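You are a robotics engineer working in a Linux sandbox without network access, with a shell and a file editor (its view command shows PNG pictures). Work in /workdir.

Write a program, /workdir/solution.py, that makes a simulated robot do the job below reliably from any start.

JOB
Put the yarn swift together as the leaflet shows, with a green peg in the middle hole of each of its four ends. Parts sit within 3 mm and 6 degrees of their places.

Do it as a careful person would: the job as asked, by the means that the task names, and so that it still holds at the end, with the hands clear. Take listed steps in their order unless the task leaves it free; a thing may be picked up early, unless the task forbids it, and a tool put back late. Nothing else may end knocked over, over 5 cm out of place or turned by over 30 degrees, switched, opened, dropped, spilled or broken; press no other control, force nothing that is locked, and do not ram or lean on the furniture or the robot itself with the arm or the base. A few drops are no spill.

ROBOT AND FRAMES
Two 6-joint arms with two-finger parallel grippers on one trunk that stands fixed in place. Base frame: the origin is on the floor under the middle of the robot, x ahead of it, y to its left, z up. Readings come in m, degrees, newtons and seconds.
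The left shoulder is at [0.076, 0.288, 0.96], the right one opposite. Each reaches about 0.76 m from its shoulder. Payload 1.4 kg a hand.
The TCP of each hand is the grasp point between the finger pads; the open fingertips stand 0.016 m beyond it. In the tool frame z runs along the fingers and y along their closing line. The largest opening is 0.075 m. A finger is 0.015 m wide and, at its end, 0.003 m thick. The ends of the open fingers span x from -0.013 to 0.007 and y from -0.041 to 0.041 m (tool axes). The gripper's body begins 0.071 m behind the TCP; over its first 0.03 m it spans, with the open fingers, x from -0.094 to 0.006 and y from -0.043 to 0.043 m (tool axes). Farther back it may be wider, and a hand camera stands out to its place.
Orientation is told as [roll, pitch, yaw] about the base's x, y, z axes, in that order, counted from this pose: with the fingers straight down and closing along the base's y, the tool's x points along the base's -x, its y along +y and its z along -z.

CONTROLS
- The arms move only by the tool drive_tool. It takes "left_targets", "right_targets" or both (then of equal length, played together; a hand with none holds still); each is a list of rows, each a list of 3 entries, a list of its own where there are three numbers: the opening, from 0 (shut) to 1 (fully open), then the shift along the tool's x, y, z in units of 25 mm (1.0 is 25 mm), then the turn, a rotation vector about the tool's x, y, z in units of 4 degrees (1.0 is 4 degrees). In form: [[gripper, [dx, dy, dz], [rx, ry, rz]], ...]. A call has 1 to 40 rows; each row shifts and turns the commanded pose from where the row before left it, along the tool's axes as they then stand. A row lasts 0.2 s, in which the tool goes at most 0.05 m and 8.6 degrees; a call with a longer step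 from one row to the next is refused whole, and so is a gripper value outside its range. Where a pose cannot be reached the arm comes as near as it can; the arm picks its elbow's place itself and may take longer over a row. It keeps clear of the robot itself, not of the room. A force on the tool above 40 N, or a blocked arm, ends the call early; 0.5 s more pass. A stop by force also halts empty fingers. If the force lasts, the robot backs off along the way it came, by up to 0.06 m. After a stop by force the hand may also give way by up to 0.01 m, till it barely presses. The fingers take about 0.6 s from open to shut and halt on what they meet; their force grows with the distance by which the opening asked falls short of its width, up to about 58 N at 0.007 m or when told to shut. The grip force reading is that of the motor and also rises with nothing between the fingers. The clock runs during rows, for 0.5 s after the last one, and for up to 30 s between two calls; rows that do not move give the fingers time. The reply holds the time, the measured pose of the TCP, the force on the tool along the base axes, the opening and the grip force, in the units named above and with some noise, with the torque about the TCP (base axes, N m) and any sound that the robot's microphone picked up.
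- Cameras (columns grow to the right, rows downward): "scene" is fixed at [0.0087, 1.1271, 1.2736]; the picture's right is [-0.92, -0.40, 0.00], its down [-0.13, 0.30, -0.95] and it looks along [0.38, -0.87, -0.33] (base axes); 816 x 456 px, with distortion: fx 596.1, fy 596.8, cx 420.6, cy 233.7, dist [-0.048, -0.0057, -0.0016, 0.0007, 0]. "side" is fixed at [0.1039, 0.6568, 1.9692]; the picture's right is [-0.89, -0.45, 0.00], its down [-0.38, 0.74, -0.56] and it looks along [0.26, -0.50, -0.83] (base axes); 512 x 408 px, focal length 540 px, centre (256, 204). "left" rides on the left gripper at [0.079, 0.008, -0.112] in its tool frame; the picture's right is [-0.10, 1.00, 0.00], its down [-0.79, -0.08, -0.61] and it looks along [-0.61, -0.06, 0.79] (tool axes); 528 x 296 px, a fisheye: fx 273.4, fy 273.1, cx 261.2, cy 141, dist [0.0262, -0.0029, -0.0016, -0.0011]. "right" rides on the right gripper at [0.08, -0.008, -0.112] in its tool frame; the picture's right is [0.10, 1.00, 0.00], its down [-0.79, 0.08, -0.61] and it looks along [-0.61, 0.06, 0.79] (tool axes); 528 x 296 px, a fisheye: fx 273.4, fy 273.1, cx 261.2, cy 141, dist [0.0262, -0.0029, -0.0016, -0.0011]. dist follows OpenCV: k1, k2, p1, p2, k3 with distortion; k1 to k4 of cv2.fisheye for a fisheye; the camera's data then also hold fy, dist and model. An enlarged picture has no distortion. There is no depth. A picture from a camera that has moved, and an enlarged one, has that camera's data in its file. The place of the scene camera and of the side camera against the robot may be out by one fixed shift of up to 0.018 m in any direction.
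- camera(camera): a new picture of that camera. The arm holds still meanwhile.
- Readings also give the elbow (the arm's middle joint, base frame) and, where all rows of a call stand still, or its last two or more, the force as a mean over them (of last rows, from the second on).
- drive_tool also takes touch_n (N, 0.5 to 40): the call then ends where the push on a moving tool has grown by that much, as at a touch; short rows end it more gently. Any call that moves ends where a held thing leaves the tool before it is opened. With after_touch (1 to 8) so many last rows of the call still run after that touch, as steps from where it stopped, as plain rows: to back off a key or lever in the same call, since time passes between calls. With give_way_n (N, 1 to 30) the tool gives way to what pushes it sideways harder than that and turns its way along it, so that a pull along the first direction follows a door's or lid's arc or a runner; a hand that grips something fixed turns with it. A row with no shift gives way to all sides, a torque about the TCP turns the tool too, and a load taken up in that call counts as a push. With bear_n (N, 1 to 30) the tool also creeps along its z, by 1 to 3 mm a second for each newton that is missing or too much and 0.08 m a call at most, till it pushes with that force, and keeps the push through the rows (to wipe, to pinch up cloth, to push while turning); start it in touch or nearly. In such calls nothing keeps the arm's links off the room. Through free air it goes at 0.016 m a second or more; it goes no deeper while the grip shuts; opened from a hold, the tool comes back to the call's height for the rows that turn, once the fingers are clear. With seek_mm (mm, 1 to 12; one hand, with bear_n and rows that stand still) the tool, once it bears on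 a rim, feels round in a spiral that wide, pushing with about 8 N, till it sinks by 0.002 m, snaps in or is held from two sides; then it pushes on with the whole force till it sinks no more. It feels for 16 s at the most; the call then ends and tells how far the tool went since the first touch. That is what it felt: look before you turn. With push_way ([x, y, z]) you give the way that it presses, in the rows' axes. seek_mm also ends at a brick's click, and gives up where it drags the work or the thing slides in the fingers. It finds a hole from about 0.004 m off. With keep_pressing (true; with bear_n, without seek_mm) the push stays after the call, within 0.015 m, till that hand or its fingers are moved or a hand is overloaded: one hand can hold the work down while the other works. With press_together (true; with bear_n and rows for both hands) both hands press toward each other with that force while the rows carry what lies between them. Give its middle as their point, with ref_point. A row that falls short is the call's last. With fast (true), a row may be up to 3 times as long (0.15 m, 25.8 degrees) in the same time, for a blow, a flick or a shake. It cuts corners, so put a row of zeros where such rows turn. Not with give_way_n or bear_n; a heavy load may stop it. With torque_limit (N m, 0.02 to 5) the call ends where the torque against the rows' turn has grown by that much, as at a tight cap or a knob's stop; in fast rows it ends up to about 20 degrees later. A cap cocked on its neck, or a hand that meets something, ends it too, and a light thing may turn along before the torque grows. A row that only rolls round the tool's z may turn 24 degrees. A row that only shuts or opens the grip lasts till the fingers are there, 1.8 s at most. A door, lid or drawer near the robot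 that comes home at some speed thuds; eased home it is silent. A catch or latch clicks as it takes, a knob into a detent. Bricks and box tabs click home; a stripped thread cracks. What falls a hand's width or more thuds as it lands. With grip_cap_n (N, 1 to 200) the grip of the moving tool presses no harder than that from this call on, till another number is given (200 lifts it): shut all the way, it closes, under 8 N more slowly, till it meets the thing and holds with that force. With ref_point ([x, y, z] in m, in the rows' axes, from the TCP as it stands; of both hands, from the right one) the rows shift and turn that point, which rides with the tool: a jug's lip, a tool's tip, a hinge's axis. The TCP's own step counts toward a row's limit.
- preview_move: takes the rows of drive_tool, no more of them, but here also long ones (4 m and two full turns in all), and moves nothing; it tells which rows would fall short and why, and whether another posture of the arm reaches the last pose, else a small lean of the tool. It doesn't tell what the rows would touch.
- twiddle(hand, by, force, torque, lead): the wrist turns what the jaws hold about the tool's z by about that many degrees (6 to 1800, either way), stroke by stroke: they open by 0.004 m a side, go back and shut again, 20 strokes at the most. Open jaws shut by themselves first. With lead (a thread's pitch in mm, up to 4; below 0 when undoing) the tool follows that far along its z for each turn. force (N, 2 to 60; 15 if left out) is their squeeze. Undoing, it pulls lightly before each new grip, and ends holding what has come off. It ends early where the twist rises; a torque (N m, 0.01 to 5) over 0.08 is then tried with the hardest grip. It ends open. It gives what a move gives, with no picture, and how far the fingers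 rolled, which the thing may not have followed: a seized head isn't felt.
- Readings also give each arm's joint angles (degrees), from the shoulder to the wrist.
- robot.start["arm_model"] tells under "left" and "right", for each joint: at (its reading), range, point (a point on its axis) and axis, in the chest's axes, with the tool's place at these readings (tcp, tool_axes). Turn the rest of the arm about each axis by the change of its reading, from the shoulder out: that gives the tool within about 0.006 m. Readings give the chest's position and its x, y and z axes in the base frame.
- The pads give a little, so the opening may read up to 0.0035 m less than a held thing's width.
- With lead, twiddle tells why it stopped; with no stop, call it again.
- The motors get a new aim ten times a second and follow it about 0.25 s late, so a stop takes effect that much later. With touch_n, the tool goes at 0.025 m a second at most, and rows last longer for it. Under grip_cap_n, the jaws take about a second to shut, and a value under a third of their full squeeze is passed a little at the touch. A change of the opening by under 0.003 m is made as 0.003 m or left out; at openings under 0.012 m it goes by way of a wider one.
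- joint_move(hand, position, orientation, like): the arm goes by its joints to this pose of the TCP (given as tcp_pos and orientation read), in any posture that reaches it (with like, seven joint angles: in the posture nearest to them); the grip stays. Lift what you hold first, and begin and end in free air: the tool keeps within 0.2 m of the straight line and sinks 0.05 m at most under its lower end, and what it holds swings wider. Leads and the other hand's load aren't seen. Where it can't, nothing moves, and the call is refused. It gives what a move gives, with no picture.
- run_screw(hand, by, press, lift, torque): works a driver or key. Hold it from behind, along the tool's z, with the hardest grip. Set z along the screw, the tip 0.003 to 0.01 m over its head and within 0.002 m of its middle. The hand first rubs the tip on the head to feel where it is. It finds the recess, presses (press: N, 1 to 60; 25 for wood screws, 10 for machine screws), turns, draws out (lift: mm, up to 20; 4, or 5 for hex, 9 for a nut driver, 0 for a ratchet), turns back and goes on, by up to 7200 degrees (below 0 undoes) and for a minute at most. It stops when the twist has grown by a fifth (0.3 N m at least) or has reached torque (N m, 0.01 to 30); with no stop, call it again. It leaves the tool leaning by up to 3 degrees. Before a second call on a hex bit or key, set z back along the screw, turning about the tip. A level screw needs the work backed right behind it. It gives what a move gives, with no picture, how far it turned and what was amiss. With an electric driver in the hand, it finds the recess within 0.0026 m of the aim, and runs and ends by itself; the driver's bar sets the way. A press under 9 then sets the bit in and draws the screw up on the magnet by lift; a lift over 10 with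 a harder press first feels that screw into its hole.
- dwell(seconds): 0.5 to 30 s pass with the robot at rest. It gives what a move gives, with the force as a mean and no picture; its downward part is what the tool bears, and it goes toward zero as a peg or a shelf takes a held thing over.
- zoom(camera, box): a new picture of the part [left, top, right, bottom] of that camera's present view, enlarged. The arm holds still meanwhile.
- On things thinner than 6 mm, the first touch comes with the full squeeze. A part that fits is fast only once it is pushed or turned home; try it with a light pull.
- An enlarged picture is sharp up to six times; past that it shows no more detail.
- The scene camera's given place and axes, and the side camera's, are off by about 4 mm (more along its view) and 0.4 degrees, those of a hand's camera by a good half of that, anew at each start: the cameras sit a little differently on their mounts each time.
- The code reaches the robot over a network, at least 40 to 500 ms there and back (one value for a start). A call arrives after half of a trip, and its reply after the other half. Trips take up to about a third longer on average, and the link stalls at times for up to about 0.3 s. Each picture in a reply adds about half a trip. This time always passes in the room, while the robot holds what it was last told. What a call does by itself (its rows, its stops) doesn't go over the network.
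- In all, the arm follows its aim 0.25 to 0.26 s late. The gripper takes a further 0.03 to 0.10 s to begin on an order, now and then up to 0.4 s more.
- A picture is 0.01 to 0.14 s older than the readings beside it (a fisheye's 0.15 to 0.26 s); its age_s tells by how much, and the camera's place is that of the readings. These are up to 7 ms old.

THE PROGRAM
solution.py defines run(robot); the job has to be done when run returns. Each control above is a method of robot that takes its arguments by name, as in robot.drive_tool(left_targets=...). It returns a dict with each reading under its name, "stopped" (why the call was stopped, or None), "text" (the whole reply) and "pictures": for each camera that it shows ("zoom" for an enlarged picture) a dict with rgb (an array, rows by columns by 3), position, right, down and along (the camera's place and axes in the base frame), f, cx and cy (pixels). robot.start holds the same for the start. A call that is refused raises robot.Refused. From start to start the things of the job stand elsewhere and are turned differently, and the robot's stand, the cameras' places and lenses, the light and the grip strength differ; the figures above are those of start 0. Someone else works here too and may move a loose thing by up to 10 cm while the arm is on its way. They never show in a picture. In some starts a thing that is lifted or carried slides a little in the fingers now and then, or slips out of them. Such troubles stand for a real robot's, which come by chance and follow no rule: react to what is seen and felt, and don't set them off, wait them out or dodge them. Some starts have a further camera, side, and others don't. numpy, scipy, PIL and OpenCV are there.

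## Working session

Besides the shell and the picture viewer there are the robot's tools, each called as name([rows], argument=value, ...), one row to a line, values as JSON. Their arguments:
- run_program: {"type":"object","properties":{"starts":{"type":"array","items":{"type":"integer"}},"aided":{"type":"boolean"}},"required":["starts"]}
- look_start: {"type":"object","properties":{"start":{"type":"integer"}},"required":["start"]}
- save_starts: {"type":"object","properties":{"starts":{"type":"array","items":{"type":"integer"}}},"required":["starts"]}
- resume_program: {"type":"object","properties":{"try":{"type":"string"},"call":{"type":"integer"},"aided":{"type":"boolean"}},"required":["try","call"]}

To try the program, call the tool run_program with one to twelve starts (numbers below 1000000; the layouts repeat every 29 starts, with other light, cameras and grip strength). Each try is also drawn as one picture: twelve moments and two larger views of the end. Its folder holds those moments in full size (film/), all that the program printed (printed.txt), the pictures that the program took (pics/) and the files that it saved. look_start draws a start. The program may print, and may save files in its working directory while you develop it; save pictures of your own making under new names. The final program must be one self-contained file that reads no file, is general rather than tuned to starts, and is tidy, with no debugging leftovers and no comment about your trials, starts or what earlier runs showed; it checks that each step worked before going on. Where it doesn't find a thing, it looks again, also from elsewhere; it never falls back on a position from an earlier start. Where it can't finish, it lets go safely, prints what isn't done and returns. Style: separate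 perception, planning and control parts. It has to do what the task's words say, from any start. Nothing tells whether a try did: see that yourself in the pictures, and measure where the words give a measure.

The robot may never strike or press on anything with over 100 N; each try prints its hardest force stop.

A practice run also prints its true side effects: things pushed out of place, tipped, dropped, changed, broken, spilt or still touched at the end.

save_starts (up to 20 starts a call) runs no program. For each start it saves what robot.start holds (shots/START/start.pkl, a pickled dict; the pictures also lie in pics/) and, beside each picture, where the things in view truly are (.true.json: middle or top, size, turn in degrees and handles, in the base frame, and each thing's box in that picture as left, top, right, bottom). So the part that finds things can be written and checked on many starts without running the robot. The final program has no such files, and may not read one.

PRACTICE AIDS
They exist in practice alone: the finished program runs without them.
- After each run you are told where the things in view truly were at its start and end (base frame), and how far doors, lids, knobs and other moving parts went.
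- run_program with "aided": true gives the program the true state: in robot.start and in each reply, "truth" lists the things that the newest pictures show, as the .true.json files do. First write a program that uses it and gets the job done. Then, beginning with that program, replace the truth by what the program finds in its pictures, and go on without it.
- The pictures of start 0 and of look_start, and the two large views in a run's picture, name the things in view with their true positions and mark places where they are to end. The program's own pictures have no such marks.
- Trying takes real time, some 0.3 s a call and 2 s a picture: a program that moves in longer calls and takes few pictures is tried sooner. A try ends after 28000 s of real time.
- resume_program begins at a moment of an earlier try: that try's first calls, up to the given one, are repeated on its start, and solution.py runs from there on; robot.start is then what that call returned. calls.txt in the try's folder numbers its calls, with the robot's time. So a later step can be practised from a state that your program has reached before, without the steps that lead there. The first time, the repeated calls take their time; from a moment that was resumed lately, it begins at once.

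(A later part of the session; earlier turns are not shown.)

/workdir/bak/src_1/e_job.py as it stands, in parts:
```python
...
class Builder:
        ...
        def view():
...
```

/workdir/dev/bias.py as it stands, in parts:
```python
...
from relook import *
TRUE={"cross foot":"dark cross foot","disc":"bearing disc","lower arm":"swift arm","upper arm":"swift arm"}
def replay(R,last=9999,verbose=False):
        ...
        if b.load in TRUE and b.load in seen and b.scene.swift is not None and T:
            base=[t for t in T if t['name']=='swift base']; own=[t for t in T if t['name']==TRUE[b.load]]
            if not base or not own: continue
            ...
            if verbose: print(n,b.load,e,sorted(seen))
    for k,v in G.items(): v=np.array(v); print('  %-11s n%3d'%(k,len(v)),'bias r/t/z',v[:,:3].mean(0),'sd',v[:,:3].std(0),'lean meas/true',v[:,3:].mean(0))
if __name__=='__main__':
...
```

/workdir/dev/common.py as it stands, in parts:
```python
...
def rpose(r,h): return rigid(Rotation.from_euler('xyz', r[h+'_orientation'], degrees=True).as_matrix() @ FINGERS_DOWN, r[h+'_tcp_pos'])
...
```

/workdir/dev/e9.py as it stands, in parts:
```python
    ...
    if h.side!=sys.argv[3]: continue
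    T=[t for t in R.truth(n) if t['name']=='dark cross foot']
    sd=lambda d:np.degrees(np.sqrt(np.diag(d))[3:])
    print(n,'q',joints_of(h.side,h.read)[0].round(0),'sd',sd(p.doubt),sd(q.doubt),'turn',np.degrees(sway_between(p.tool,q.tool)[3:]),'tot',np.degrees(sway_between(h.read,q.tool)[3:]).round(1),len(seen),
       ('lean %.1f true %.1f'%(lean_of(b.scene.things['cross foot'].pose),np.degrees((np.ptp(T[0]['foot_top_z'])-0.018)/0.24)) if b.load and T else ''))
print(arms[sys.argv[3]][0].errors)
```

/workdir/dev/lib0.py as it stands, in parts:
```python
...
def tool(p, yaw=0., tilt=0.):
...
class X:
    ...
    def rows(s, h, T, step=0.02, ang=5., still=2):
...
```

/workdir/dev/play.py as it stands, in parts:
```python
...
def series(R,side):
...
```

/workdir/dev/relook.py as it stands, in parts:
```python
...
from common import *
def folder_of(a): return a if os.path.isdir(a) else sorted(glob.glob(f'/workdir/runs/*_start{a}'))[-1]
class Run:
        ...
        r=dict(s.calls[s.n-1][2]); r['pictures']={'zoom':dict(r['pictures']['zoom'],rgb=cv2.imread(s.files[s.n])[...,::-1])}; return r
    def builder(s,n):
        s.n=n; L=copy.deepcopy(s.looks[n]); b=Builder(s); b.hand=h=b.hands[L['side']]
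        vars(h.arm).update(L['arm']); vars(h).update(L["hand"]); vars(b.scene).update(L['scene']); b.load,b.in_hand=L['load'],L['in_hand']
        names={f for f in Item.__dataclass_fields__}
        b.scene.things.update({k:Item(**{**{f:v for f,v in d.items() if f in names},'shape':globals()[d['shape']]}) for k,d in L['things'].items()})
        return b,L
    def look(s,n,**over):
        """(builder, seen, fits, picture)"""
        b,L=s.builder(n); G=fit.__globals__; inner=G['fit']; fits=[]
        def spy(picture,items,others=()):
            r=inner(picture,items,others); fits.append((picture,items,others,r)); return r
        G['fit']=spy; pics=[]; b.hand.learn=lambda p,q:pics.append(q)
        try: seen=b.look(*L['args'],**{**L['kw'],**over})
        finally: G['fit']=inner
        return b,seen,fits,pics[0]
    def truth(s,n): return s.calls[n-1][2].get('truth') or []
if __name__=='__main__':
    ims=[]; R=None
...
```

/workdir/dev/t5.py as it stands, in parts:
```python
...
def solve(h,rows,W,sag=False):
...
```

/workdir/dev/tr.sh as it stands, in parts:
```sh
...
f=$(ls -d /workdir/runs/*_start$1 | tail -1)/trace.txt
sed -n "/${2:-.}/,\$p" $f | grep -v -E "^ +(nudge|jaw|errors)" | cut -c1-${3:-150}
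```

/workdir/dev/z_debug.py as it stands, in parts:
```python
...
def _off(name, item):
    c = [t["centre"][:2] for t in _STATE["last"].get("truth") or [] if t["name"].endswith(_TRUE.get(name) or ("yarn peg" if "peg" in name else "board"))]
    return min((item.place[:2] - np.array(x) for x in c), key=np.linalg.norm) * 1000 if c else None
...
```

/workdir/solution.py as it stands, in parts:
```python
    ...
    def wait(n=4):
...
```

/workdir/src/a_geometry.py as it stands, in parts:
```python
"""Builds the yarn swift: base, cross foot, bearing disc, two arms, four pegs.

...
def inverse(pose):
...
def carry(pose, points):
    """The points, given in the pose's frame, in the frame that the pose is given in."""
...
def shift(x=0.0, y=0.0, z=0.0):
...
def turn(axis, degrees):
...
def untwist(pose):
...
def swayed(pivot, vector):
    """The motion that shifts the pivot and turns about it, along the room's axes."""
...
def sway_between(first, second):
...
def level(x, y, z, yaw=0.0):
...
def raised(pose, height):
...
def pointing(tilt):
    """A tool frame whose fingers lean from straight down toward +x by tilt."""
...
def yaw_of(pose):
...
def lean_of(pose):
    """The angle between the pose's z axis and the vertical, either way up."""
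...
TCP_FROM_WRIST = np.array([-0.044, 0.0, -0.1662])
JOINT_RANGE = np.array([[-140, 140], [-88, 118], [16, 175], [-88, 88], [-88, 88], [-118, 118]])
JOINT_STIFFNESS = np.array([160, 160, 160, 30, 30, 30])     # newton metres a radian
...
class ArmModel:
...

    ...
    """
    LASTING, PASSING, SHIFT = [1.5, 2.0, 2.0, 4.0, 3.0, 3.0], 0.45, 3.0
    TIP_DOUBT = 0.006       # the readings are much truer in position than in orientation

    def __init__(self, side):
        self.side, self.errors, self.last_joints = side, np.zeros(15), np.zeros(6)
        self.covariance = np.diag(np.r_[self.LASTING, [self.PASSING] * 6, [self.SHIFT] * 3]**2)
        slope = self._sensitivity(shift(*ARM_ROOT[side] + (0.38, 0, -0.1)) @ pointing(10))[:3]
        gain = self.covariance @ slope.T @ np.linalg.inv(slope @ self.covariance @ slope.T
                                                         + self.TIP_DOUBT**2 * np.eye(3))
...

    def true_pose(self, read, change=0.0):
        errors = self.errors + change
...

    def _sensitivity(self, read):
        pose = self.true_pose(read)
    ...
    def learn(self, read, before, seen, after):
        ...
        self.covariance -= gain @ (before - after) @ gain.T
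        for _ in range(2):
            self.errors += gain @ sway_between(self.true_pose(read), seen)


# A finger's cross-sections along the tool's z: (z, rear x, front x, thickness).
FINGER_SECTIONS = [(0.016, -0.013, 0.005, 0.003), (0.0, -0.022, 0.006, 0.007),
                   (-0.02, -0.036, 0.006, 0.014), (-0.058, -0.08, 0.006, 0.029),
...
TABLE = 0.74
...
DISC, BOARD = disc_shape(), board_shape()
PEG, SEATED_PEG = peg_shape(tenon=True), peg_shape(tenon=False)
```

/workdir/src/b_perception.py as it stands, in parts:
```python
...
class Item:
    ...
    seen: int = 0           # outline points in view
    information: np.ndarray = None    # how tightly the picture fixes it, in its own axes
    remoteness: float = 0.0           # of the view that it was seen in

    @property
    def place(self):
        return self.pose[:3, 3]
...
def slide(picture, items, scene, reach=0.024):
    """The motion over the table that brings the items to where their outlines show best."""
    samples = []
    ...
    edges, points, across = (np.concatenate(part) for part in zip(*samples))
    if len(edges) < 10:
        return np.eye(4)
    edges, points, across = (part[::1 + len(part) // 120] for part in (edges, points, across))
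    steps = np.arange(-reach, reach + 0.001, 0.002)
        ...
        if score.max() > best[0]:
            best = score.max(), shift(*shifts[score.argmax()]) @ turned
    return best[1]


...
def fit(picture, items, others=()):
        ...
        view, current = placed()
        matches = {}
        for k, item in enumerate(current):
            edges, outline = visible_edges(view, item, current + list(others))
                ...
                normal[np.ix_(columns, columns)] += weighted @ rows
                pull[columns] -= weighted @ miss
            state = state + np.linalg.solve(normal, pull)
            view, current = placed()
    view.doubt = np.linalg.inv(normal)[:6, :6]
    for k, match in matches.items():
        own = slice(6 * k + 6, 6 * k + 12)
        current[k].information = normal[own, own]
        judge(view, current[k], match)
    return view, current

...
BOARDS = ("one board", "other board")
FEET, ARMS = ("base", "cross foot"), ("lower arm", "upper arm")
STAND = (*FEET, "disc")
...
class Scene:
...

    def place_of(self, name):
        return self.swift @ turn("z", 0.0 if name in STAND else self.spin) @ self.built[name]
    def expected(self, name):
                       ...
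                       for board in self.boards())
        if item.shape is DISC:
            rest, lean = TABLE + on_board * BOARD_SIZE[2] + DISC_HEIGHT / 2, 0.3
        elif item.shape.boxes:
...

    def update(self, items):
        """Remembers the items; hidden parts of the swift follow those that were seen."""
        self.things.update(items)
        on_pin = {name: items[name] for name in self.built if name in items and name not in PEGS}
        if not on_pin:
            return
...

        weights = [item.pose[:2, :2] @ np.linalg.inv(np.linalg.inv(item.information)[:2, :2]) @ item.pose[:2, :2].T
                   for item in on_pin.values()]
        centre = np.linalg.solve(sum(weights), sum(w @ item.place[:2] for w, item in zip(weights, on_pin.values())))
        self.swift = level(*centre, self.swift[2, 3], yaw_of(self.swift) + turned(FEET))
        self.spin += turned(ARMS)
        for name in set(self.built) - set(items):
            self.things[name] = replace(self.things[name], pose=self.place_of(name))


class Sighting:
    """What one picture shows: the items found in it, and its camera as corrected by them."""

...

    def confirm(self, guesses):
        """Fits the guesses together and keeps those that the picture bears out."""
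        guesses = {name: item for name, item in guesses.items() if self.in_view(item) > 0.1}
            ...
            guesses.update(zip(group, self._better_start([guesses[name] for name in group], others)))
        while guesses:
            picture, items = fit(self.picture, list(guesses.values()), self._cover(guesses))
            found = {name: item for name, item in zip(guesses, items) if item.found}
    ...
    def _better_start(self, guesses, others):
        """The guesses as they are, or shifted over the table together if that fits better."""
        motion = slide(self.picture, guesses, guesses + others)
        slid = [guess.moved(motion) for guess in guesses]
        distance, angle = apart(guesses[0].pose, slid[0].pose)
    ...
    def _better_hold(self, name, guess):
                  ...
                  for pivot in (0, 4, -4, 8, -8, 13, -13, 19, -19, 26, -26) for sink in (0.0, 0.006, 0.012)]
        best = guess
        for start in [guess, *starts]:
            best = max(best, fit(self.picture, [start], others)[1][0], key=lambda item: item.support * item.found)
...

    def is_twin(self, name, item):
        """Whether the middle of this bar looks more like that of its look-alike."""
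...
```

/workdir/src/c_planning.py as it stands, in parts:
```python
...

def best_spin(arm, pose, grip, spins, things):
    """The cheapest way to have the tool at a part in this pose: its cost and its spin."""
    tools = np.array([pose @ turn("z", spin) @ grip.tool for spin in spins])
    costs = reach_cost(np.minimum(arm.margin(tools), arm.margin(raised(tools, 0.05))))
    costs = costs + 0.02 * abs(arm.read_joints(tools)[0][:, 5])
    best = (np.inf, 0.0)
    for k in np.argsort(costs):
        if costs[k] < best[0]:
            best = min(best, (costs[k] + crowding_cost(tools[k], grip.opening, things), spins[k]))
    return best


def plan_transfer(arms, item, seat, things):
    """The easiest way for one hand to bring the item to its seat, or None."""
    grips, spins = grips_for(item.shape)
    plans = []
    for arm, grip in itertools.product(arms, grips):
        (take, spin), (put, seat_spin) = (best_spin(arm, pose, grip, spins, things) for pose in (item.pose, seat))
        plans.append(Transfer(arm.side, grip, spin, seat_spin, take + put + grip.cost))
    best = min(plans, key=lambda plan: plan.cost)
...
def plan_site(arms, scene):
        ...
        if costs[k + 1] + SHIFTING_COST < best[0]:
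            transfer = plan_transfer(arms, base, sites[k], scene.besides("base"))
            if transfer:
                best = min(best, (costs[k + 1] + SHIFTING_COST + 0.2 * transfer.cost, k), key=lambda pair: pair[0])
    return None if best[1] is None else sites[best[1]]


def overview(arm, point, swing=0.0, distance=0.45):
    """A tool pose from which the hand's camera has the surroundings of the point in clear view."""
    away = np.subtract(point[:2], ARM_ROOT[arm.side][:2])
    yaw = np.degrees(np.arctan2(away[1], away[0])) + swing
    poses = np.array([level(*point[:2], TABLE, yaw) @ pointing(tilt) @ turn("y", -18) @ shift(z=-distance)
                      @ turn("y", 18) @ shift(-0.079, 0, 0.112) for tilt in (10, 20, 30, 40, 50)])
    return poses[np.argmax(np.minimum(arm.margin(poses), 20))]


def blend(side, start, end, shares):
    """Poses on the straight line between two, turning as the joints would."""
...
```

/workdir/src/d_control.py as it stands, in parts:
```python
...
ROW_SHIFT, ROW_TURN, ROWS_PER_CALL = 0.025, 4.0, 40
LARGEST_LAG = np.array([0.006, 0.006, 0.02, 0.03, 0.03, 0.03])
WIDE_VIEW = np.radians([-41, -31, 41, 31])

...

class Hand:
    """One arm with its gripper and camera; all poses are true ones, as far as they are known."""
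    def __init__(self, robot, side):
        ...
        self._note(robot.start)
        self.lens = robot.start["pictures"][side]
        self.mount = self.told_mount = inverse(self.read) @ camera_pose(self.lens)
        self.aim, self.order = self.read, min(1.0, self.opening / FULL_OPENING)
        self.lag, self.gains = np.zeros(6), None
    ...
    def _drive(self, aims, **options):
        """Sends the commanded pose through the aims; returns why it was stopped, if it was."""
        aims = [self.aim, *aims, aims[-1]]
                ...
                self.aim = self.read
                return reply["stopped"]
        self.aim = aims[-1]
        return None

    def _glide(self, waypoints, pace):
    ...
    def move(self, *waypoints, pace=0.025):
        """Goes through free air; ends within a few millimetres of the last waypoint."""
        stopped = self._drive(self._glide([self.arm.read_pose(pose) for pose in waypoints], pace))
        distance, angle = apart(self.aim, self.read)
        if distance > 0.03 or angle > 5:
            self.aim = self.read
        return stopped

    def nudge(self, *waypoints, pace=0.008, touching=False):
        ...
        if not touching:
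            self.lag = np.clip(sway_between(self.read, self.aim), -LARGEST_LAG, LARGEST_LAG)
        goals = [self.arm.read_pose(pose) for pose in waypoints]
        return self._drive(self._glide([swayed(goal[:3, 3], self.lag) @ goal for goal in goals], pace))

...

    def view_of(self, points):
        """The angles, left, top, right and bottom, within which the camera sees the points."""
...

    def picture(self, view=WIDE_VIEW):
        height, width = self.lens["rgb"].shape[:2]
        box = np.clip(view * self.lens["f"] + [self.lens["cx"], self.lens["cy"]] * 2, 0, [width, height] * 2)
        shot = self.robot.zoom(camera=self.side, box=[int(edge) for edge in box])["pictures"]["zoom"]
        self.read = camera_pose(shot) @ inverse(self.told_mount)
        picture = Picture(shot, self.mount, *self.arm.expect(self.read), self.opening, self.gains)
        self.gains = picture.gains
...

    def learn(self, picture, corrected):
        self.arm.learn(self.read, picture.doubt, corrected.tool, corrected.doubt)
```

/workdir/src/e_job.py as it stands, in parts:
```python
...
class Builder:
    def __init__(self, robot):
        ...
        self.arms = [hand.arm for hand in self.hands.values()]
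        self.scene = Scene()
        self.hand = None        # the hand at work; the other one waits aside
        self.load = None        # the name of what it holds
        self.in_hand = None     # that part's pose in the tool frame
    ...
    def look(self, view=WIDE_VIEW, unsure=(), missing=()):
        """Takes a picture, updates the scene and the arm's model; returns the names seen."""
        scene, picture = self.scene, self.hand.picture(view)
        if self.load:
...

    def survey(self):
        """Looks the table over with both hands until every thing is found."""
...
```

```bash
cd /workdir; python3 - <<'E'
p='src/a_geometry.py'; s=open(p).read()
a=s.index('    LASTING, PASSING, SHIFT'); b=s.index('    def true_pose')
s=s[:a]+'''
    def __init__(self, side):
        self.side, self.errors = side, np.zeros(15)

'''+s[b:]
a=s.index('    def _sensitivity'); b=s.index("# A finger's cross-sections")
s=s[:a]+'''    def sensitivity(self, read):
        """How the tool's true pose changes with each of the errors."""
        pose = self.true_pose(read)
        return np.array([sway_between(pose, self.true_pose(read, 0.01 * step)) / 0.01 for step in np.eye(15)]).T


'''+s[b:]
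open(p,'w').write(s)

p='src/b_perception.py'; s=open(p).read()
s=s.replace('''    information: np.ndarray = None    # how tightly the picture fixes it, in its own axes
    remoteness: float = 0.0           # of the view that it was seen in
''','''    remoteness: float = 0.0     # of the view that it was seen in
    leaning: np.ndarray = None  # the further step, in its own axes, that the picture alone asks for
    doubt: np.ndarray = None    # the covariance of that step
''')
s=s.replace('''                pull[columns] -= weighted @ miss
''','''                pull[columns] -= weighted @ miss
                evidence[k] = weighted[6:] @ rows[:, 6:], -weighted[6:] @ miss
''')
s=s.replace('''        matches = {}
        for k, item in enumerate(current):''','''        matches, evidence = {}, {}
        for k, item in enumerate(current):''')
s=s.replace('''    view.doubt = np.linalg.inv(normal)[:6, :6]
    for k, match in matches.items():
        own = slice(6 * k + 6, 6 * k + 12)
        current[k].information = normal[own, own]
        judge(view, current[k], match)
''','''    view.doubt = np.linalg.inv(normal)[:6, :6]
    for k, (information, pull) in evidence.items():
        current[k].doubt = np.linalg.inv(information + np.diag(spread(50, 50, 30, 30)**-2))
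        current[k].leaning = current[k].doubt @ pull
        judge(view, current[k], matches[k])
''')
s=s.replace('''        weights = [item.pose[:2, :2] @ np.linalg.inv(np.linalg.inv(item.information)[:2, :2]) @ item.pose[:2, :2].T
                   for item in on_pin.values()]
''','''        weights = [item.pose[:2, :2] @ np.linalg.inv(item.doubt)[:2, :2] @ item.pose[:2, :2].T
                   for item in on_pin.values()]
''')
s=s.replace('''        if item.shape is DISC:
            rest, lean = TABLE + on_board''','''        if item.shape is BOARD:
            rest, lean = TABLE + BOARD_SIZE[2], 0.4
        elif item.shape is DISC:
            rest, lean = TABLE + on_board''')
s=s.replace('''class Sighting:
''','''class Reckoning:
    """A Kalman filter over both arms' errors and the things' places (x, y and yaw).

    A thing seen from two postures shows how the arm errs, and that in turn corrects the places
    of all the things that this arm has seen.
    """
    LASTING, PASSING, SHIFT = [1.5, 2.0, 2.0, 4.0, 3.0, 4.0], 0.45, 3.0
    TIP_DOUBT = 0.006       # the readings are much truer in position than in orientation
    PLANAR = [0, 1, 5]
    UNKNOWN, RESTLESS = spread(100, 0, 0, 30)[PLANAR], spread(0.7, 0, 0, 0.3)[PLANAR]

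    def __init__(self, arms, scene):
        self.arms, self.scene = arms, scene
        self.joints = {arm.side: np.zeros(6) for arm in arms}
        blocks = {arm.side: self._arm_doubt(arm) for arm in arms}
        blocks.update(dict.fromkeys(SHAPES, np.diag(self.UNKNOWN**2)))
        self.covariance = block_diag(*blocks.values())
        ends = np.cumsum([len(block) for block in blocks.values()])
        self.slots = {name: np.arange(end - len(blocks[name]), end) for name, end in zip(blocks, ends)}

    def _arm_doubt(self, arm):
        doubt = np.diag(np.r_[self.LASTING, [self.PASSING] * 6, [self.SHIFT] * 3]**2)
        slope = arm.sensitivity(shift(*ARM_ROOT[arm.side] + (0.38, 0, -0.1)) @ pointing(10))[:3]
        gain = doubt @ slope.T @ np.linalg.inv(slope @ doubt @ slope.T + self.TIP_DOUBT**2 * np.eye(3))
        return doubt - gain @ slope @ doubt

    def _fade(self, slots, kept, sizes):
        self.covariance[slots] *= kept
        self.covariance[:, slots] *= kept
        self.covariance[slots, slots] += np.square(sizes)

    def forget(self, name):
        self._fade(self.slots[name], 0.0, self.UNKNOWN)

    def expect(self, arm, read):
        """The tool's likely true pose at a new reading, and the covariance of that."""
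        joints, slots = joints_of(arm.side, read)[0], self.slots[arm.side]
        kept = 0.98 * np.exp(-np.linalg.norm(joints - self.joints[arm.side]) / 60)
        self._fade(slots[6:12], kept, self.PASSING * np.sqrt(1 - kept**2))
        arm.errors[6:12] *= kept
        self.joints[arm.side] = joints
        slope = arm.sensitivity(read)
        doubt = slope @ self.covariance[np.ix_(slots, slots)] @ slope.T
        return arm.true_pose(read), doubt + np.diag(spread(0.1, 0.1, 0.01, 0.01)**2)

    def learn(self, arm, read, tool, items, guesses):
        """Takes in items as a picture with the tool at this pose shows them, and as they were expected."""
        guesses = dict(guesses)
        for name, item in sorted(items.items(), key=lambda pair: pair[1].remoteness):
            built = name in self.scene.built
            if item.held or built and name in PEGS:
                continue
            mark = "base" if built else name
            self._fade(self.slots[mark], 1.0, self.RESTLESS)
            for moved in (False, True):
                if moved:
                    self.forget(mark)
                seen = item.moved(arm.true_pose(read) @ inverse(tool))
                change = self._update(*self._surprise(arm, read, mark, seen, guesses[name], built and name in ARMS))
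                if change is not None:
                    self._apply(change, guesses)
                    break

    def _surprise(self, arm, read, mark, seen, guess, spins):
        """How the thing as seen differs from the guess: the difference, its slope and its noise."""
        axes = block_diag(seen.pose[:3, :3], seen.pose[:3, :3])
        loose = guess.spread.copy()
        loose[self.PLANAR] = 0.0005, 0.0005, 0.003 if seen.shape.boxes and not spins else 1.0
        lever = np.eye(6)
        lever[:3, 3:] = np.cross(np.eye(3), seen.place - arm.true_pose(read)[:3, 3]).T
        slope = np.zeros((6, len(self.covariance)))
        slope[:, self.slots[arm.side]] = -lever @ arm.sensitivity(read)
        slope[self.PLANAR, self.slots[mark]] = 1.0
        return (sway_between(guess.pose, seen.pose) + axes @ seen.leaning, slope,
                axes @ (seen.doubt + np.diag(loose**2)) @ axes.T)

    def _update(self, surprise, slope, noise):
        """The change that explains the surprise, or None if that is beyond belief."""
        weight = np.linalg.inv(slope @ self.covariance @ slope.T + noise)
        if surprise @ weight @ surprise > 25:
            return None
        gain = self.covariance @ slope.T @ weight
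        self.covariance -= gain @ slope @ self.covariance
        self.covariance = (self.covariance + self.covariance.T) / 2
        return gain @ surprise

    def _apply(self, change, guesses):
        def motion(mark, pivot):
            x, y, yaw = change[self.slots[mark]]
            return swayed(pivot, (x, y, 0, 0, 0, yaw))

        scene = self.scene
        for arm in self.arms:
            arm.errors += change[self.slots[arm.side]]
        swift = motion("base", scene.swift[:3, 3]) if scene.built else None
        for things in (scene.things, guesses):
            for name, item in things.items():
                things[name] = item.moved(swift if name in scene.built else motion(name, item.place))
        if scene.built:
            scene.swift = swift @ scene.swift


class Sighting:
''')
open(p,'w').write(s)

p='src/d_control.py'; s=open(p).read()
s=s.replace('''    def picture(self, view=WIDE_VIEW):''','''    def picture(self, reckoning, view):''')
s=s.replace("*self.arm.expect(self.read)","*reckoning.expect(self.arm, self.read)")
s=s[:s.index('\n    def learn(self, picture, corrected):')]+'\n'
open(p,'w').write(s)

p='src/e_job.py'; s=open(p).read()
s=s.replace('''        self.scene = Scene()
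''','''        self.scene = Scene()
        self.reckoning = Reckoning(self.arms, self.scene)
''')
a=s.index('        scene, picture = self.scene, self.hand.picture(view)'); b=s.index('    def survey')
s=s[:a]+'''        scene, hand = self.scene, self.hand
        picture = hand.picture(self.reckoning, view)
        if self.load:
            shape = scene.things[self.load].shape
            doubt = spread((0.4, 1), 0.5, (0.7, 1.5), 0.7 if shape.boxes else 0.01)
            scene.things[self.load] = Item(shape, picture.tool @ self.in_hand, doubt, True, inverse(self.in_hand)[:3, 3])
        sighting = Sighting(picture, scene)
        new = [name for name in missing if sighting.discover(name)]
        scene.things.update(sighting.items)
        guesses = {name: scene.expected(name) for name, item in scene.things.items() if name in new
                   or name not in BOARDS and picture.remoteness(item.place) < max(0.55, 1.2 * item.remoteness)}
        for name in unsure:
            item = scene.things[name]
            guesses[name] = Item(item.shape, item.pose, spread(3, 3, 3, 3 if item.shape.boxes else 0.01))
        for name in [*new, *unsure]:
            self.reckoning.forget(name)
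        sighting.confirm(guesses)
        self.reckoning.learn(hand.arm, hand.read, sighting.picture.tool, sighting.items, guesses)
        motion = hand.pose @ inverse(sighting.picture.tool)
        scene.update({name: item.moved(motion) for name, item in sighting.items.items()})
        if self.load in sighting.items:
            self.in_hand = inverse(hand.pose) @ scene.things[self.load].pose
        return set(sighting.items)

'''+s[b:]
open(p,'w').write(s)
E
cat > dev/slam.py <<'E'
"""slam.py RUN[:last] ... : replays the looks in order with one Builder, following the recorded handling"""
from relook import *
import ast
TRUE={"base":"swift base","cross foot":"dark cross foot","disc":"bearing disc","lower arm":"swift arm","upper arm":"swift arm"}
def off(T,name,item):
    c=[t["centre"][:2] for t in T if t["name"].endswith(TRUE.get(name) or ("yarn peg" if "peg" in name else "board"))]
    return min((item.place[:2]-np.array(x) for x in c),key=np.linalg.norm)*1000 if c else None
def replay(R,last=9999,verbose=True):
    b=Builder(R); G={}; sc=b.scene; stats=[]; inner=Reckoning._update
    def spy(self,surprise,slope,noise):
        S=slope@self.covariance@slope.T+noise; stats.append(surprise@np.linalg.solve(S,surprise)); return inner(self,surprise,slope,noise)
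    b.reckoning._update=lambda *a:spy(b.reckoning,*a)
    for n in sorted(R.looks):
        if n>last or n not in R.files: break
        L=copy.deepcopy(R.looks[n]); R.n=n; h=b.hand=b.hands[L['side']]; h.opening=L['hand']['opening']
        h.arm.errors[13]+=1000*(h.mount-L['hand']['mount'])[1,3]; dy=(L['hand']['mount']-h.mount)[1,3]; h.mount=L['hand']['mount']
        if b.load and b.load!=L['load']:
            it=sc.things[b.load]; sc.things[b.load]=replace(it,shape=SEATED_PEG if it.shape is PEG else it.shape,held=False,pivot=np.zeros(3))
        if L['load']:
            if b.load!=L['load']: b.in_hand=L['in_hand']; sc.things[L['load']]=replace(sc.things[L['load']],shape=globals()[L['things'][L['load']]['shape']])
            else: b.in_hand=shift(y=dy)@b.in_hand
        b.load=L['load']
        for k in list(sc.things):
            if k not in L['things']: sc.things.pop(k)
        for k,v in L['scene']['built'].items():
            if k not in sc.built:
                if k=='base': sc.swift=level(*sc.things[k].place[:2],0.749,yaw_of(sc.things[k].pose))
                sc.built[k]=v; sc.update({k:sc.things[k]}); sc.things[k].pose=sc.place_of(k)
        del stats[:]
        seen=b.look(*L['args'],**L['kw']); T=R.truth(n); th=sc.things
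        offs=[o for o in (off(T,k,th[k]) for k in seen) if o is not None]
        line='%3d %s %d W%s chi%s err%s'%(n,h.side[0],len(seen),np.median(offs,axis=0).round() if offs else '',np.round(stats).astype(int),h.arm.errors[:6].round(1))
        if b.load in TRUE and b.load in seen and sc.built and T:
            base=[t for t in T if t['name']=='swift base']; own=[t for t in T if t['name']==TRUE[b.load]]
            if base and own:
                t=max(own,key=lambda t:t['centre'][2]); d=np.subtract(t['centre'],base[0]['centre'])+[0,0,0.021]
                m=th[b.load].place-sc.swift[:3,3]
                if np.hypot(*d[:2])<0.06:
                    Rm=turn('z',-yaw_of(h.pose)+180)[:3,:3]
                    e=np.r_[1000*Rm@(m-d),lean_of(th[b.load].pose),np.degrees((np.ptp(t['foot_top_z'])-0.018)/t['size'][0]) if b.load!='disc' else t['tilt']]
                    G.setdefault(b.load,[]).append(e)
                    if len(G[b.load])>2: continue
                    line+=' '+str(e.round(1))
        if verbose: print(line)
    for k,v in G.items(): v=np.array(v); print('  %-11s n%3d'%(k,len(v)),'bias r/t/z',v[:,:3].mean(0),'sd',v[:,:3].std(0),'lean meas/true',v[:,3:].mean(0))
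if __name__=='__main__':
    for a in sys.argv[1:]:
        if a=='-q': continue
        f,_,last=a.partition(':'); print(f); replay(Run('/workdir/runs/'+f),int(last or 9999),'-q' not in sys.argv)
E
cd dev; python3 slam.py 020_start3:70 2>&1 | tail -32
```

```text
020_start3
  3 r 5 W[ 5. -0.] chi[0 0 1 0 0] err[-0.1 -0.2 -0.2 -0.2  0.4 -0.4]
  6 l 6 W[3. 0.] chi[1 0 0 0 6 3] err[ 0.6  0.4 -0.3  0.3  0.5  8.2]
  9 r 5 W[3. 2.] chi[1 0 1 4 2] err[-0.1 -0.1 -0.2 -0.   0.3 -0.3]
 13 l 4 W[ 2. -0.] chi[ 2  1  1 18] err[ 0.6  0.1 -0.   0.3  0.6  7.9]
 15 l 4 W[1. 0.] chi[1 1 0 0] err[ 0.5 -0.  -0.   0.5  0.7  8.1]
 17 l 4 W[0. 0.] chi[0 0 0 0] err[ 0.5 -0.1 -0.   0.6  0.7  8.2]
 19 l 4 W[0. 0.] chi[1 1 1 0] err[ 0.5 -0.1 -0.   0.6  0.7  8.2]
 22 l 4 W[ 0. -0.] chi[0 1 0] err[ 0.5 -0.1 -0.   0.6  0.6  8.2]
 24 l 1 W[ 0. -2.] chi[] err[ 0.5 -0.1 -0.   0.6  0.6  8.2]
 26 l 1 W[ 2. -3.] chi[] err[ 0.5 -0.1 -0.   0.6  0.6  8.2]
 29 l 1 W[ 1. -3.] chi[] err[ 0.5 -0.1 -0.   0.6  0.6  8.2]
 32 l 1 W[ 1. -3.] chi[0] err[ 0.5 -0.1 -0.   0.6  0.6  8.2]
 35 l 4 W[ 0. -0.] chi[ 0  0 27  0  2] err[ 0.4 -0.2  0.1  0.6  0.6  8.3]
 37 l 3 W[-0. -0.] chi[0 0 1] err[ 0.5 -0.2  0.1  0.6  0.6  8.2]
 39 l 3 W[-1.  0.] chi[0 0 1] err[ 0.5 -0.2  0.1  0.6  0.6  8.2]
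 41 l 3 W[-1. -0.] chi[1 1 0] err[ 0.5 -0.2  0.1  0.7  0.6  8.2]
 43 l 3 W[-1. -0.] chi[0 0 0] err[ 0.5 -0.2  0.1  0.7  0.6  8.2]
 46 l 3 W[-1. -1.] chi[2 1] err[ 0.5 -0.2  0.1  0.7  0.6  8.2]
 48 l 2 W[ 1. -2.] chi[1] err[ 0.7 -0.1  0.   0.7  0.6  8.2] [-0.6  0.2  0.4  2.6  3.6]
 50 l 2 W[ 1. -2.] chi[0] err[ 0.7 -0.1 -0.   0.7  0.5  8.1] [-0.6  0.1  0.2  1.5  2.4]
  cross foot  n 12 bias r/t/z [-0.79 -0.24 -0.07] sd [0.36 0.3  0.26] lean meas/true [0.98 1.97]
```

```bash
cd /workdir/dev; (python3 slam.py 020_start0:271 > /tmp/a0.txt 2>&1 &) ; python3 slam.py 020_start2:50 2>&1 | cut -c1-100 | tail -24; sleep 20; awk 'NR<12 || NR%3==0 || /bias/' /tmp/a0.txt | cut -c1-120
```

```text
020_start2
  3 r 5 W[-29.  -4.] chi[3 2 2 2 0] err[ 0.2 -1.1  0.2 -2.  -0.6  0.7]
  6 l 5 W[2. 1.] chi[1 1 0 0 0] err[-0.5  0.6 -0.8  1.7  1.6 -1.5]
  9 r 2 W[11.  5.] chi[13  4] err[ 0.3 -1.1  0.9 -5.   0.1 -0.3]
 12 l 2 W[0. 6.] chi[7 1] err[-0.   0.3 -0.6  2.1  2.1 -1. ]
 15 r 3 W[-1. 11.] chi[7 4 2] err[ 0.7 -1.6  1.4 -5.2  0.  -0.9]
 18 l 4 W[-4.  8.] chi[2 2 0 2] err[ 0.3 -0.1 -0.5  2.3  1.9 -0.9]
 21 r 0 W chi[] err[ 0.8 -1.6  1.3 -5.2  0.  -1. ]
 24 l 0 W chi[] err[ 0.3 -0.1 -0.5  2.3  1.9 -0.9]
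 27 r 5 W[ 9. 11.] chi[3 2 2 2 5] err[ 1.1 -1.4  1.4 -6.1 -0.2 -1.5]
 30 l 2 W[ 1. 12.] chi[1 1] err[ 0.7  0.1 -0.4  2.1  2.1 -1.2]
 33 r 2 W[13. 14.] chi[2 2] err[ 1.  -1.1  1.1 -6.2 -0.1 -1.1]
 36 l 3 W[-7. 14.] chi[3 0 0] err[ 0.8 -0.1 -0.2  2.1  2.  -0.9]
 39 r 2 W[15. 11.] chi[3 0] err[ 1.1 -0.9  0.9 -6.3  0.2 -0.9]
 42 l 1 W[ 7. 11.] chi[1] err[ 0.8 -0.1 -0.1  2.1  2.2 -0.8]
 45 l 1 W[ 5. 17.] chi[1] err[ 0.9 -0.1 -0.1  2.1  2.2 -0.9]
 47 l 1 W[ 7. 16.] chi[5] err[ 0.7 -0.3  0.4  1.7  2.3 -0.8]
 49 l 1 W[ 7. 16.] chi[7] err[ 0.7 -0.3  0.6  1.5  2.2 -0.7]
```

```bash
sleep 25; awk 'NR<9 || NR%4==0 || /bias/' /tmp/a0.txt | cut -c1-120; grep -c . /tmp/a0.txt
```

```text
020_start0
  3 r 6 W[ 6. -2.] chi[0 1 0 1 0 1] err[ 0.3 -0.7  0.2 -1.4 -0.9  0.5]
  6 l 5 W[-3.  6.] chi[2 0 0 0 1] err[-0.1  0.6  0.3  0.7  0.5 -0.3]
  9 r 3 W[7. 6.] chi[0 2 0] err[ 0.5 -0.5  0.2 -1.6 -0.4  2.3]
 12 l 5 W[-5.  7.] chi[3 0 0 1 0] err[ 0.5  0.2  0.4  1.1  0.4 -0.8]
 15 l 2 W[-2.  7.] chi[1 0] err[ 0.8  0.1  0.5  1.3  0.4 -1.2]
 17 l 2 W[-2.  6.] chi[1 0] err[ 0.7  0.1  0.7  1.1  0.5 -1.1]
 19 l 1 W[-2.  7.] chi[22] err[ 0.8  0.3 -0.2  2.   0.4 -1.2]
 28 l 1 W[-2.  5.] chi[] err[ 0.8  0.3 -0.2  2.   0.5 -1.2]
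 39 l 3 W[-7.  8.] chi[0 0 0] err[ 0.8  0.3 -0.2  2.   0.4 -1.2]
 48 l 2 W[-4.  6.] chi[1] err[ 0.7  0.2  0.   2.   0.7 -1. ] [-0.4  0.4  0.2  0.  -0. ]
 74 r 1 W[ 6. 12.] chi[0] err[ 1.  -0.5  0.3 -1.7 -0.5  2. ]
 83 r 3 W[-1.  7.] chi[1 1] err[ 1.1 -0.5  0.4 -1.7 -0.6  2.1] [-0.4  0.7  0.   0.3  1. ]
119 r 3 W chi[1 1] err[ 1.2 -0.5  0.5 -1.7 -0.6  2. ]
127 r 3 W chi[1 1] err[ 1.2 -0.6  0.5 -1.7 -0.6  2. ]
135 r 3 W chi[1 1] err[ 1.2 -0.6  0.5 -1.7 -0.6  2. ]
155 r 3 W[-2.  8.] chi[3 1 0] err[ 1.2 -0.5  0.5 -1.7 -0.6  2. ]
165 l 2 W[-8. 10.] chi[0 1] err[ 0.8  0.2  0.   1.9  0.6 -1. ]
188 l 4 W[-3.  9.] chi[0 1 1 0] err[ 0.8  0.2  0.1  2.   0.7 -1.1]
197 l 1 W[-9. 11.] chi[0] err[ 0.9  0.2  0.1  1.9  0.6 -1.1]
220 l 3 W[-2.  7.] chi[0 0 0] err[ 1.   0.3  0.1  1.9  0.6 -1.3]
231 r 1 W[6. 9.] chi[] err[ 1.2 -0.5  0.5 -1.8 -0.6  2. ]
239 r 2 W[-3.  7.] chi[0] err[ 1.2 -0.4  0.5 -1.8 -0.7  1.9]
247 r 2 W[ 0. 10.] chi[9] err[ 1.1 -0.3  0.3 -1.8 -0.4  1.8]
255 r 2 W[-0. 10.] chi[0] err[ 1.2 -0.3  0.3 -1.8 -0.5  1.8]
263 r 2 W[-2. 10.] chi[2] err[ 1.2 -0.3  0.3 -1.8 -0.5  1.8]
  cross foot  n  9 bias r/t/z [-0.01  0.48  0.13] sd [0.44 0.38 0.28] lean meas/true [0.48 0.77]
  disc        n 21 bias r/t/z [-0.59 -0.1   0.7 ] sd [0.31 0.33 0.32] lean meas/true [0.41 0.95]
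  lower arm   n  8 bias r/t/z [-0.34  0.53  0.4 ] sd [0.25 0.76 0.4 ] lean meas/true [0.63 0.51]
  upper arm   n  8 bias r/t/z [-0.45  0.07  0.06] sd [0.32 0.2  0.28] lean meas/true [0.59 0.27]
87
```

```bash
cd /workdir/dev; cat > e10.py <<'E'
from relook import *
for f in ('020_start0','020_start3'):
  R=Run('/workdir/runs/'+f)
  for side in ('left','right'):
    mount=inverse(rpose(R.start,side))@camera_pose(R.start['pictures'][side]); W=[];T=[]
    for p,c in zip(R.calls,R.calls[1:]):
        if c[0]=='zoom' and c[1]['camera']==side and p[0]=='drive_tool':
            a=rpose(p[2],side); z=camera_pose(c[2]['pictures']['zoom'])@inverse(mount)
            s=np.r_[[1000]*3,[57.3]*3]; W.append(sway_between(a,z)*s); T.append(untwist(inverse(a)@z)*s)
    print(f,side,len(W),'world',np.mean(W,0),np.std(W,0),'tool',np.mean(T,0),np.std(T,0))
R=Run('/workdir/runs/020_start2'); print([k for k in R.calls[2][2]])
from play import series
S=series(R,'left')
for s in S:
    if s['n'] in (17,22,23,29,35): print(s['n'],s['path'][0].round(),s['path'][-1].round(),s['read'].round(),s['aim'][:3,3],s['pose'][:3,3])
E
python3 e10.py; grep '!!' ../runs/020_start2/trace.txt; grep -h '!!' ../runs/0*/trace.txt | cut -c1-60 | sed 's/[0-9]\+//g' | sort | uniq -c
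```

```text
020_start0 left 55 world [-0.8   0.32  0.32  0.02  0.02  0.01] [0.29 0.22 0.17 0.03 0.07 0.04] tool [ 0.41 -0.26 -0.53  0.02 -0.   -0.02] [0.25 0.62 0.2  0.07 0.04 0.04]
020_start0 right 72 world [-0.29  0.16  0.34  0.04 -0.05 -0.08] [0.22 0.25 0.17 0.04 0.04 0.04] tool [-0.04  0.27 -0.36  0.04 -0.07  0.06] [0.2  0.3  0.16 0.04 0.05 0.03]
020_start3 left 56 world [ 0.44 -0.1  -0.11  0.02  0.08 -0.03] [0.45 0.24 0.28 0.05 0.09 0.05] tool [0.01 0.44 0.13 0.11 0.02 0.  ] [0.34 0.4  0.27 0.06 0.06 0.05]
020_start3 right 2 world [-0.07  0.03  0.48  0.08 -0.05 -0.07] [0.16 0.04 0.24 0.08 0.02 0.05] tool [-0.12  0.08 -0.46 -0.03 -0.09  0.08] [0.04 0.09 0.27 0.03 0.06 0.06]
['stopped', '1.00 times; it has an f, cx and cy of its own', 'truth', 'pictures']
17 [ 12. -18. 110.  77.  -4. -10.] [ 1. 24. 68. 67. -2.  1.] [ 1. 23. 68. 67. -2.  1.] [0.48 0.3  1.02] [0.48 0.3  1.02]
23 [ 12. -19. 110.  77.  -4. -11.] [ -7. -61. 136.  74.  -2.   1.] [ -3. -56. 133.  73.  -3.  -2.] [0.16 0.28 0.98] [0.17 0.29 0.99]
29 [ 12. -19. 110.  77.  -4. -11.] [-23.  10.  96.  43.  -2.   1.] [-21.  14.  92.  45.  -3.  -0.] [0.43 0.13 0.98] [0.44 0.15 0.98]
35 [ 13. -19. 110.  77.  -4. -11.] [10. 18. 86. 45. -2.  1.] [11. 22. 81. 48. -1.  1.] [0.5  0.37 0.99] [0.5  0.38 0.98]
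   !! 23 left hand out of reach, approached as far as the arm can: row 9 (row 9: the arm would meet the robot's body; short by 0.003 m and 1.0 degrees)
      1    !!  left hand out of reach, approached as far as the ar
      3    !!  right hand out of reach, approached as far as the 
      1    !!  stopped in row  (left hand): the held thing left t
```

```bash
cd /workdir; python3 - <<'E'
p='src/a_geometry.py'; s=open(p).read()
s=s.replace("[-88, 118], [16, 175]","[-48, 118], [16, 175]")
s=s.replace('''PEG, SEATED_PEG = peg_shape(tenon=True), peg_shape(tenon=False)
''','''PEG, SEATED_PEG = peg_shape(tenon=True), peg_shape(tenon=False)
PEGS_SWEEP = Shape(GREEN, SEATED_PEG.edges, cylinders=[(HOLE_OFFSETS[1] + PEG_RADIUS, 0.0, PEG_LENGTH, GREEN)])
''')
open(p,'w').write(s)

p='src/b_perception.py'; s=open(p).read()
s=s.replace('''    """The motion over the table that brings the items to where their outlines show best."""''',
'''    """How well the items' outlines show at best, and the motion over the table that brings them there."""''')
s=s.replace('''    if len(edges) < 10:
        return np.eye(4)
''','''    if len(edges) < 10:
        return 0.0, np.eye(4)
''')
s=s.replace('''            best = score.max(), shift(*shifts[score.argmax()]) @ turned
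    return best[1]
''','''            best = score.max(), shift(*shifts[score.argmax()]) @ turned
    return best
''')
s=s.replace("motion = slide(self.picture, guesses, guesses + others)\n","motion = slide(self.picture, guesses, guesses + others)[1]\n")
s=s.replace('''    def place_of(self, name):''','''    def obstacles(self, *names):
        """The things but these, and the room that the seated pegs would sweep if the arms turned."""
        pegs = [self.place_of(name) for name in PEGS if name in self.built]
        sweep = [Item(PEGS_SWEEP, level(*self.swift[:2, 3], pose[2, 3])) for pose in pegs[:1]]
        return self.besides(*names) + sweep

    def place_of(self, name):''')
s=s.replace('''    def update(self, items):
        """Remembers the items; hidden parts of the swift follow those that were seen."""
        self.things.update(items)
        on_pin = {name: items[name] for name in self.built if name in items and name not in PEGS}
''','''    def update(self, items, unsure=()):
        """Remembers the items; hidden parts of the swift follow those that were seen."""
        self.things.update(items)
        on_pin = {name: items[name] for name in self.built if name in items and name not in (*PEGS, *unsure)}
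''')
s=s.replace('''        for name in set(self.built) - set(items):
            self.things[name] = replace(self.things[name], pose=self.place_of(name))
''','''        self.arrange(set(self.built) - set(items))

    def arrange(self, names):
        for name in names:
            self.things[name] = replace(self.things[name], pose=self.place_of(name))
''')
s=s.replace('''    def confirm(self, guesses):
        """Fits the guesses together and keeps those that the picture bears out."""''','''    def confirm(self, guesses, unsure=()):
        """Fits the guesses together and keeps those that the picture bears out."""''')
s=s.replace('''        while guesses:
            picture, items = fit(''','''        for name in set(unsure) & set(guesses):
            guess, others = guesses[name], self._cover(guesses) + [guesses[other] for other in guesses if other != name]
            wide = replace(guess, spread=guess.spread * (3, 3, 2, 2, 2, 2))
            starts = [wide.moved(shift(z=height)) for height in (0.0, 0.006, 0.012)]
            guesses[name] = self._best_of(guess, starts, others)
        while guesses:
            picture, items = fit(''')
s=s.replace('''        best = guess
        for start in [guess, *starts]:''','''        return self._best_of(guess, starts, others)

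    def _best_of(self, guess, starts, others):
        """The guess, at the pose of the first fit that is well borne out, or else of the best."""
        best = guess
        for start in [guess, *starts]:''')
s=s.replace('''    def is_twin(self''','''    def find_swift(self):
        """Puts the scene's swift where the picture shows it, however it was shifted or its arms spun."""
        scene = self.scene
        stand, rotor = ([name for name in scene.built if (name in STAND) == low] for low in (True, False))

        def best_motion(names, centres, widest, reach):
            items, pivot = [scene.expected(name) for name in names], scene.swift[:3, 3]
            trials = []
            for centre, yaw in itertools.product(centres, np.arange(-widest, widest + 1, 12)):
                jump = swayed(pivot, (*centre[:2] - pivot[:2], 0, 0, 0, np.radians(yaw)))
                moved = [item.moved(jump) for item in items]
                score, motion = slide(self.picture, moved, moved + self._cover(names), reach)
                trials.append((score * (1 - abs(yaw) / 900), motion @ jump))
            return max(trials, key=lambda trial: trial[0])[1]

        top = scene.things[(rotor or stand)[0]]
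        likely = spot_slabs(self.picture, likeness(self.picture.rgb, top.shape.colour),
                            2 * top.shape.bounds()[1][0], BAR_WIDTH, top.place[2] + BAR_HEIGHT / 2)
        centres = [pose[:3, 3] for pose in [scene.swift, *likely]
                   if np.linalg.norm((pose - scene.swift)[:2, 3]) < 0.16
                   and all(np.linalg.norm(pose[:2, 3] - item.place[:2]) > 0.03 for item in self._cover(scene.built)
                           if not item.held)]
        scene.swift = best_motion(rotor or stand, centres, 180 if set(rotor) & set(PEGS) else 84, 0.012) @ scene.swift
        scene.arrange(scene.built)
        if rotor:
            scene.swift, scene.spin = scene.swift @ turn("z", scene.spin), 0.0
            yaw = yaw_of(best_motion(stand, [scene.swift[:3, 3]], 84, 0.002))
            scene.swift, scene.spin = scene.swift @ turn("z", yaw), -yaw
            scene.arrange(scene.built)

    def is_twin(self''')
s=s.replace('''        guesses = dict(guesses)
        for name, item in sorted(''','''        guesses = dict(guesses)
        for name, item in sorted(''')
open(p,'w').write(s)

p='src/c_planning.py'; s=open(p).read()
s=s.replace('''def best_spin(arm, pose, grip, spins, things):
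    """The cheapest way to have the tool at a part in this pose: its cost and its spin."""
    tools = np.array([pose @ turn("z", spin) @ grip.tool for spin in spins])
    costs = reach_cost(np.minimum(arm.margin(tools), arm.margin(raised(tools, 0.05))))
    costs = costs + 0.02 * abs(arm.read_joints(tools)[0][:, 5])
    best = (np.inf, 0.0)
    for k in np.argsort(costs):
        if costs[k] < best[0]:
            best = min(best, (costs[k] + crowding_cost(tools[k], grip.opening, things), spins[k]))
    return best


def plan_transfer(arms, item, seat, things):
    """The easiest way for one hand to bring the item to its seat, or None."""
    grips, spins = grips_for(item.shape)
    plans = []
    for arm, grip in itertools.product(arms, grips):
        (take, spin), (put, seat_spin) = (best_spin(arm, pose, grip, spins, things) for pose in (item.pose, seat))
''','''def best_spin(arm, poses, grip, spins, things):
    """The cheapest way to have the tool at a part in the first pose, and go on to the others: cost and spin."""
    tools = np.array([[pose @ turn("z", spin) @ grip.tool for spin in spins] for pose in poses])
    costs = reach_cost(np.minimum(arm.margin(tools), arm.margin(raised(tools, 0.05))).min(axis=0))
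    costs = costs + 0.02 * abs(arm.read_joints(tools[0])[0][:, 5])
    best = (np.inf, 0.0)
    for k in np.argsort(costs):
        if costs[k] < best[0]:
            best = min(best, (costs[k] + crowding_cost(tools[0, k], grip.opening, things), spins[k]))
    return best


def plan_transfer(arms, item, seats, things):
    """The easiest way for one hand to bring the item to the first seat and on to the others, or None."""
    grips, spins = grips_for(item.shape)
    plans = []
    for arm, grip in itertools.product(arms, grips):
        (take, spin), (put, seat_spin) = (best_spin(arm, poses, grip, spins, things) for poses in ([item.pose], seats))
''')
s=s.replace('plan_transfer(arms, base, sites[k], ','plan_transfer(arms, base, [sites[k]], ')
s=s.replace('''    return None if best[1] is None else sites[best[1]]''','''    return base.pose if best[1] is None else sites[best[1]]''')
a=s.index('def overview'); b=s.index('def blend')
s=s[:a]+'''def overview(arm, point, swing=0.0, distance=0.45):
    """A tool pose from which the hand's camera has the surroundings of the point in clear view."""
    away = np.subtract(point[:2], ARM_ROOT[arm.side][:2])
    yaw = np.degrees(np.arctan2(away[1], away[0])) + swing
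    poses = np.array([level(*point[:2], TABLE, yaw) @ pointing(tilt) @ turn("y", -18) @ shift(z=-distance)
                      @ turn("y", 18) @ shift(-0.079, 0, 0.112) for tilt in (10, 0, 20, -10, 30, 40, 50)])
    return poses[np.argmax(np.minimum(arm.margin(poses), 15))]


'''+s[b:]
open(p,'w').write(s)

p='src/d_control.py'; s=open(p).read()
s=s.replace("LARGEST_LAG = np.array([0.006, 0.006, 0.02, 0.03, 0.03, 0.03])\n","LARGEST_LAG = spread(12, 25, 3, 3)\n")
s=s.replace('''        self.lens = robot.start["pictures"][side]
        self.mount = self.told_mount = inverse(self.read) @ camera_pose(self.lens)
''','''        shot = robot.start["pictures"][side]
        self.focal, self.centre, self.size = shot["f"], (shot["cx"], shot["cy"]), shot["rgb"].shape[1::-1]
        self.mount = self.told_mount = inverse(self.read) @ camera_pose(shot)
''')
s=s.replace('''        height, width = self.lens["rgb"].shape[:2]
        box = np.clip(view * self.lens["f"] + [self.lens["cx"], self.lens["cy"]] * 2, 0, [width, height] * 2)
''','''        box = np.clip(view * self.focal + np.tile(self.centre, 2), 0, np.tile(self.size, 2))
''')
s=s.replace('''        """Sends the commanded pose through the aims; returns why it was stopped, if it was."""''','''        """Sends the commanded pose through the aims."""''')
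s=s.replace('''                return reply["stopped"]
        self.aim = aims[-1]
        return None
''','''                raise Mishap(f"the {self.side} hand was stopped ({reply['stopped']})")
        self.aim = aims[-1]
''')
s=s.replace('''        stopped = self._drive(self._glide([self.arm.read_pose(pose) for pose in waypoints], pace))
        distance, angle = apart(self.aim, self.read)
        if distance > 0.03 or angle > 5:
            self.aim = self.read
        return stopped
''','''        for _ in range(2):
            self._drive(self._glide([self.arm.read_pose(pose) for pose in waypoints], pace))
            if np.all(abs(sway_between(self.read, self.aim)) < LARGEST_LAG):
                return
            self.aim, waypoints = self.read, waypoints[-1:]     # the robot has cut a row short
''')
s=s.replace("self.lag = np.clip(sway_between(self.read, self.aim), -LARGEST_LAG, LARGEST_LAG)","self.lag = np.clip(sway_between(self.read, self.aim), -2 * LARGEST_LAG, 2 * LARGEST_LAG)")
s=s.replace("        return self._drive(","        self._drive(")
s=s.replace('''    def view_of(self''','''    def wait(self, seconds):
        self._note(self.robot.dwell(seconds=seconds))

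    def view_of(self''')
open(p,'w').write(s.rstrip()+'\n\n\n')
E
cat > src/e_job.py <<'E'
SURVEY_POINTS = [(0.47, 0.3), (0.5, 0.08), (0.64, 0.3), (0.38, 0.26), (0.62, 0.05), (0.7, 0.4), (0.38, 0.0)]


class Unfinished(Exception):
    """The job cannot be taken any further."""


@dataclass
class Load:
    """What the working hand holds."""
    name: str
    plan: Transfer
    pose: np.ndarray    # in the tool frame
    origin: np.ndarray  # the tool's pose when it took the part


class Workplace:
    """The two hands, what they know of the table, and their ways of moving and looking about."""

    def __init__(self, robot):
        self.hands = {side: Hand(robot, side) for side in SIDES}
        self.arms = [hand.arm for hand in self.hands.values()]
        self.scene = Scene()
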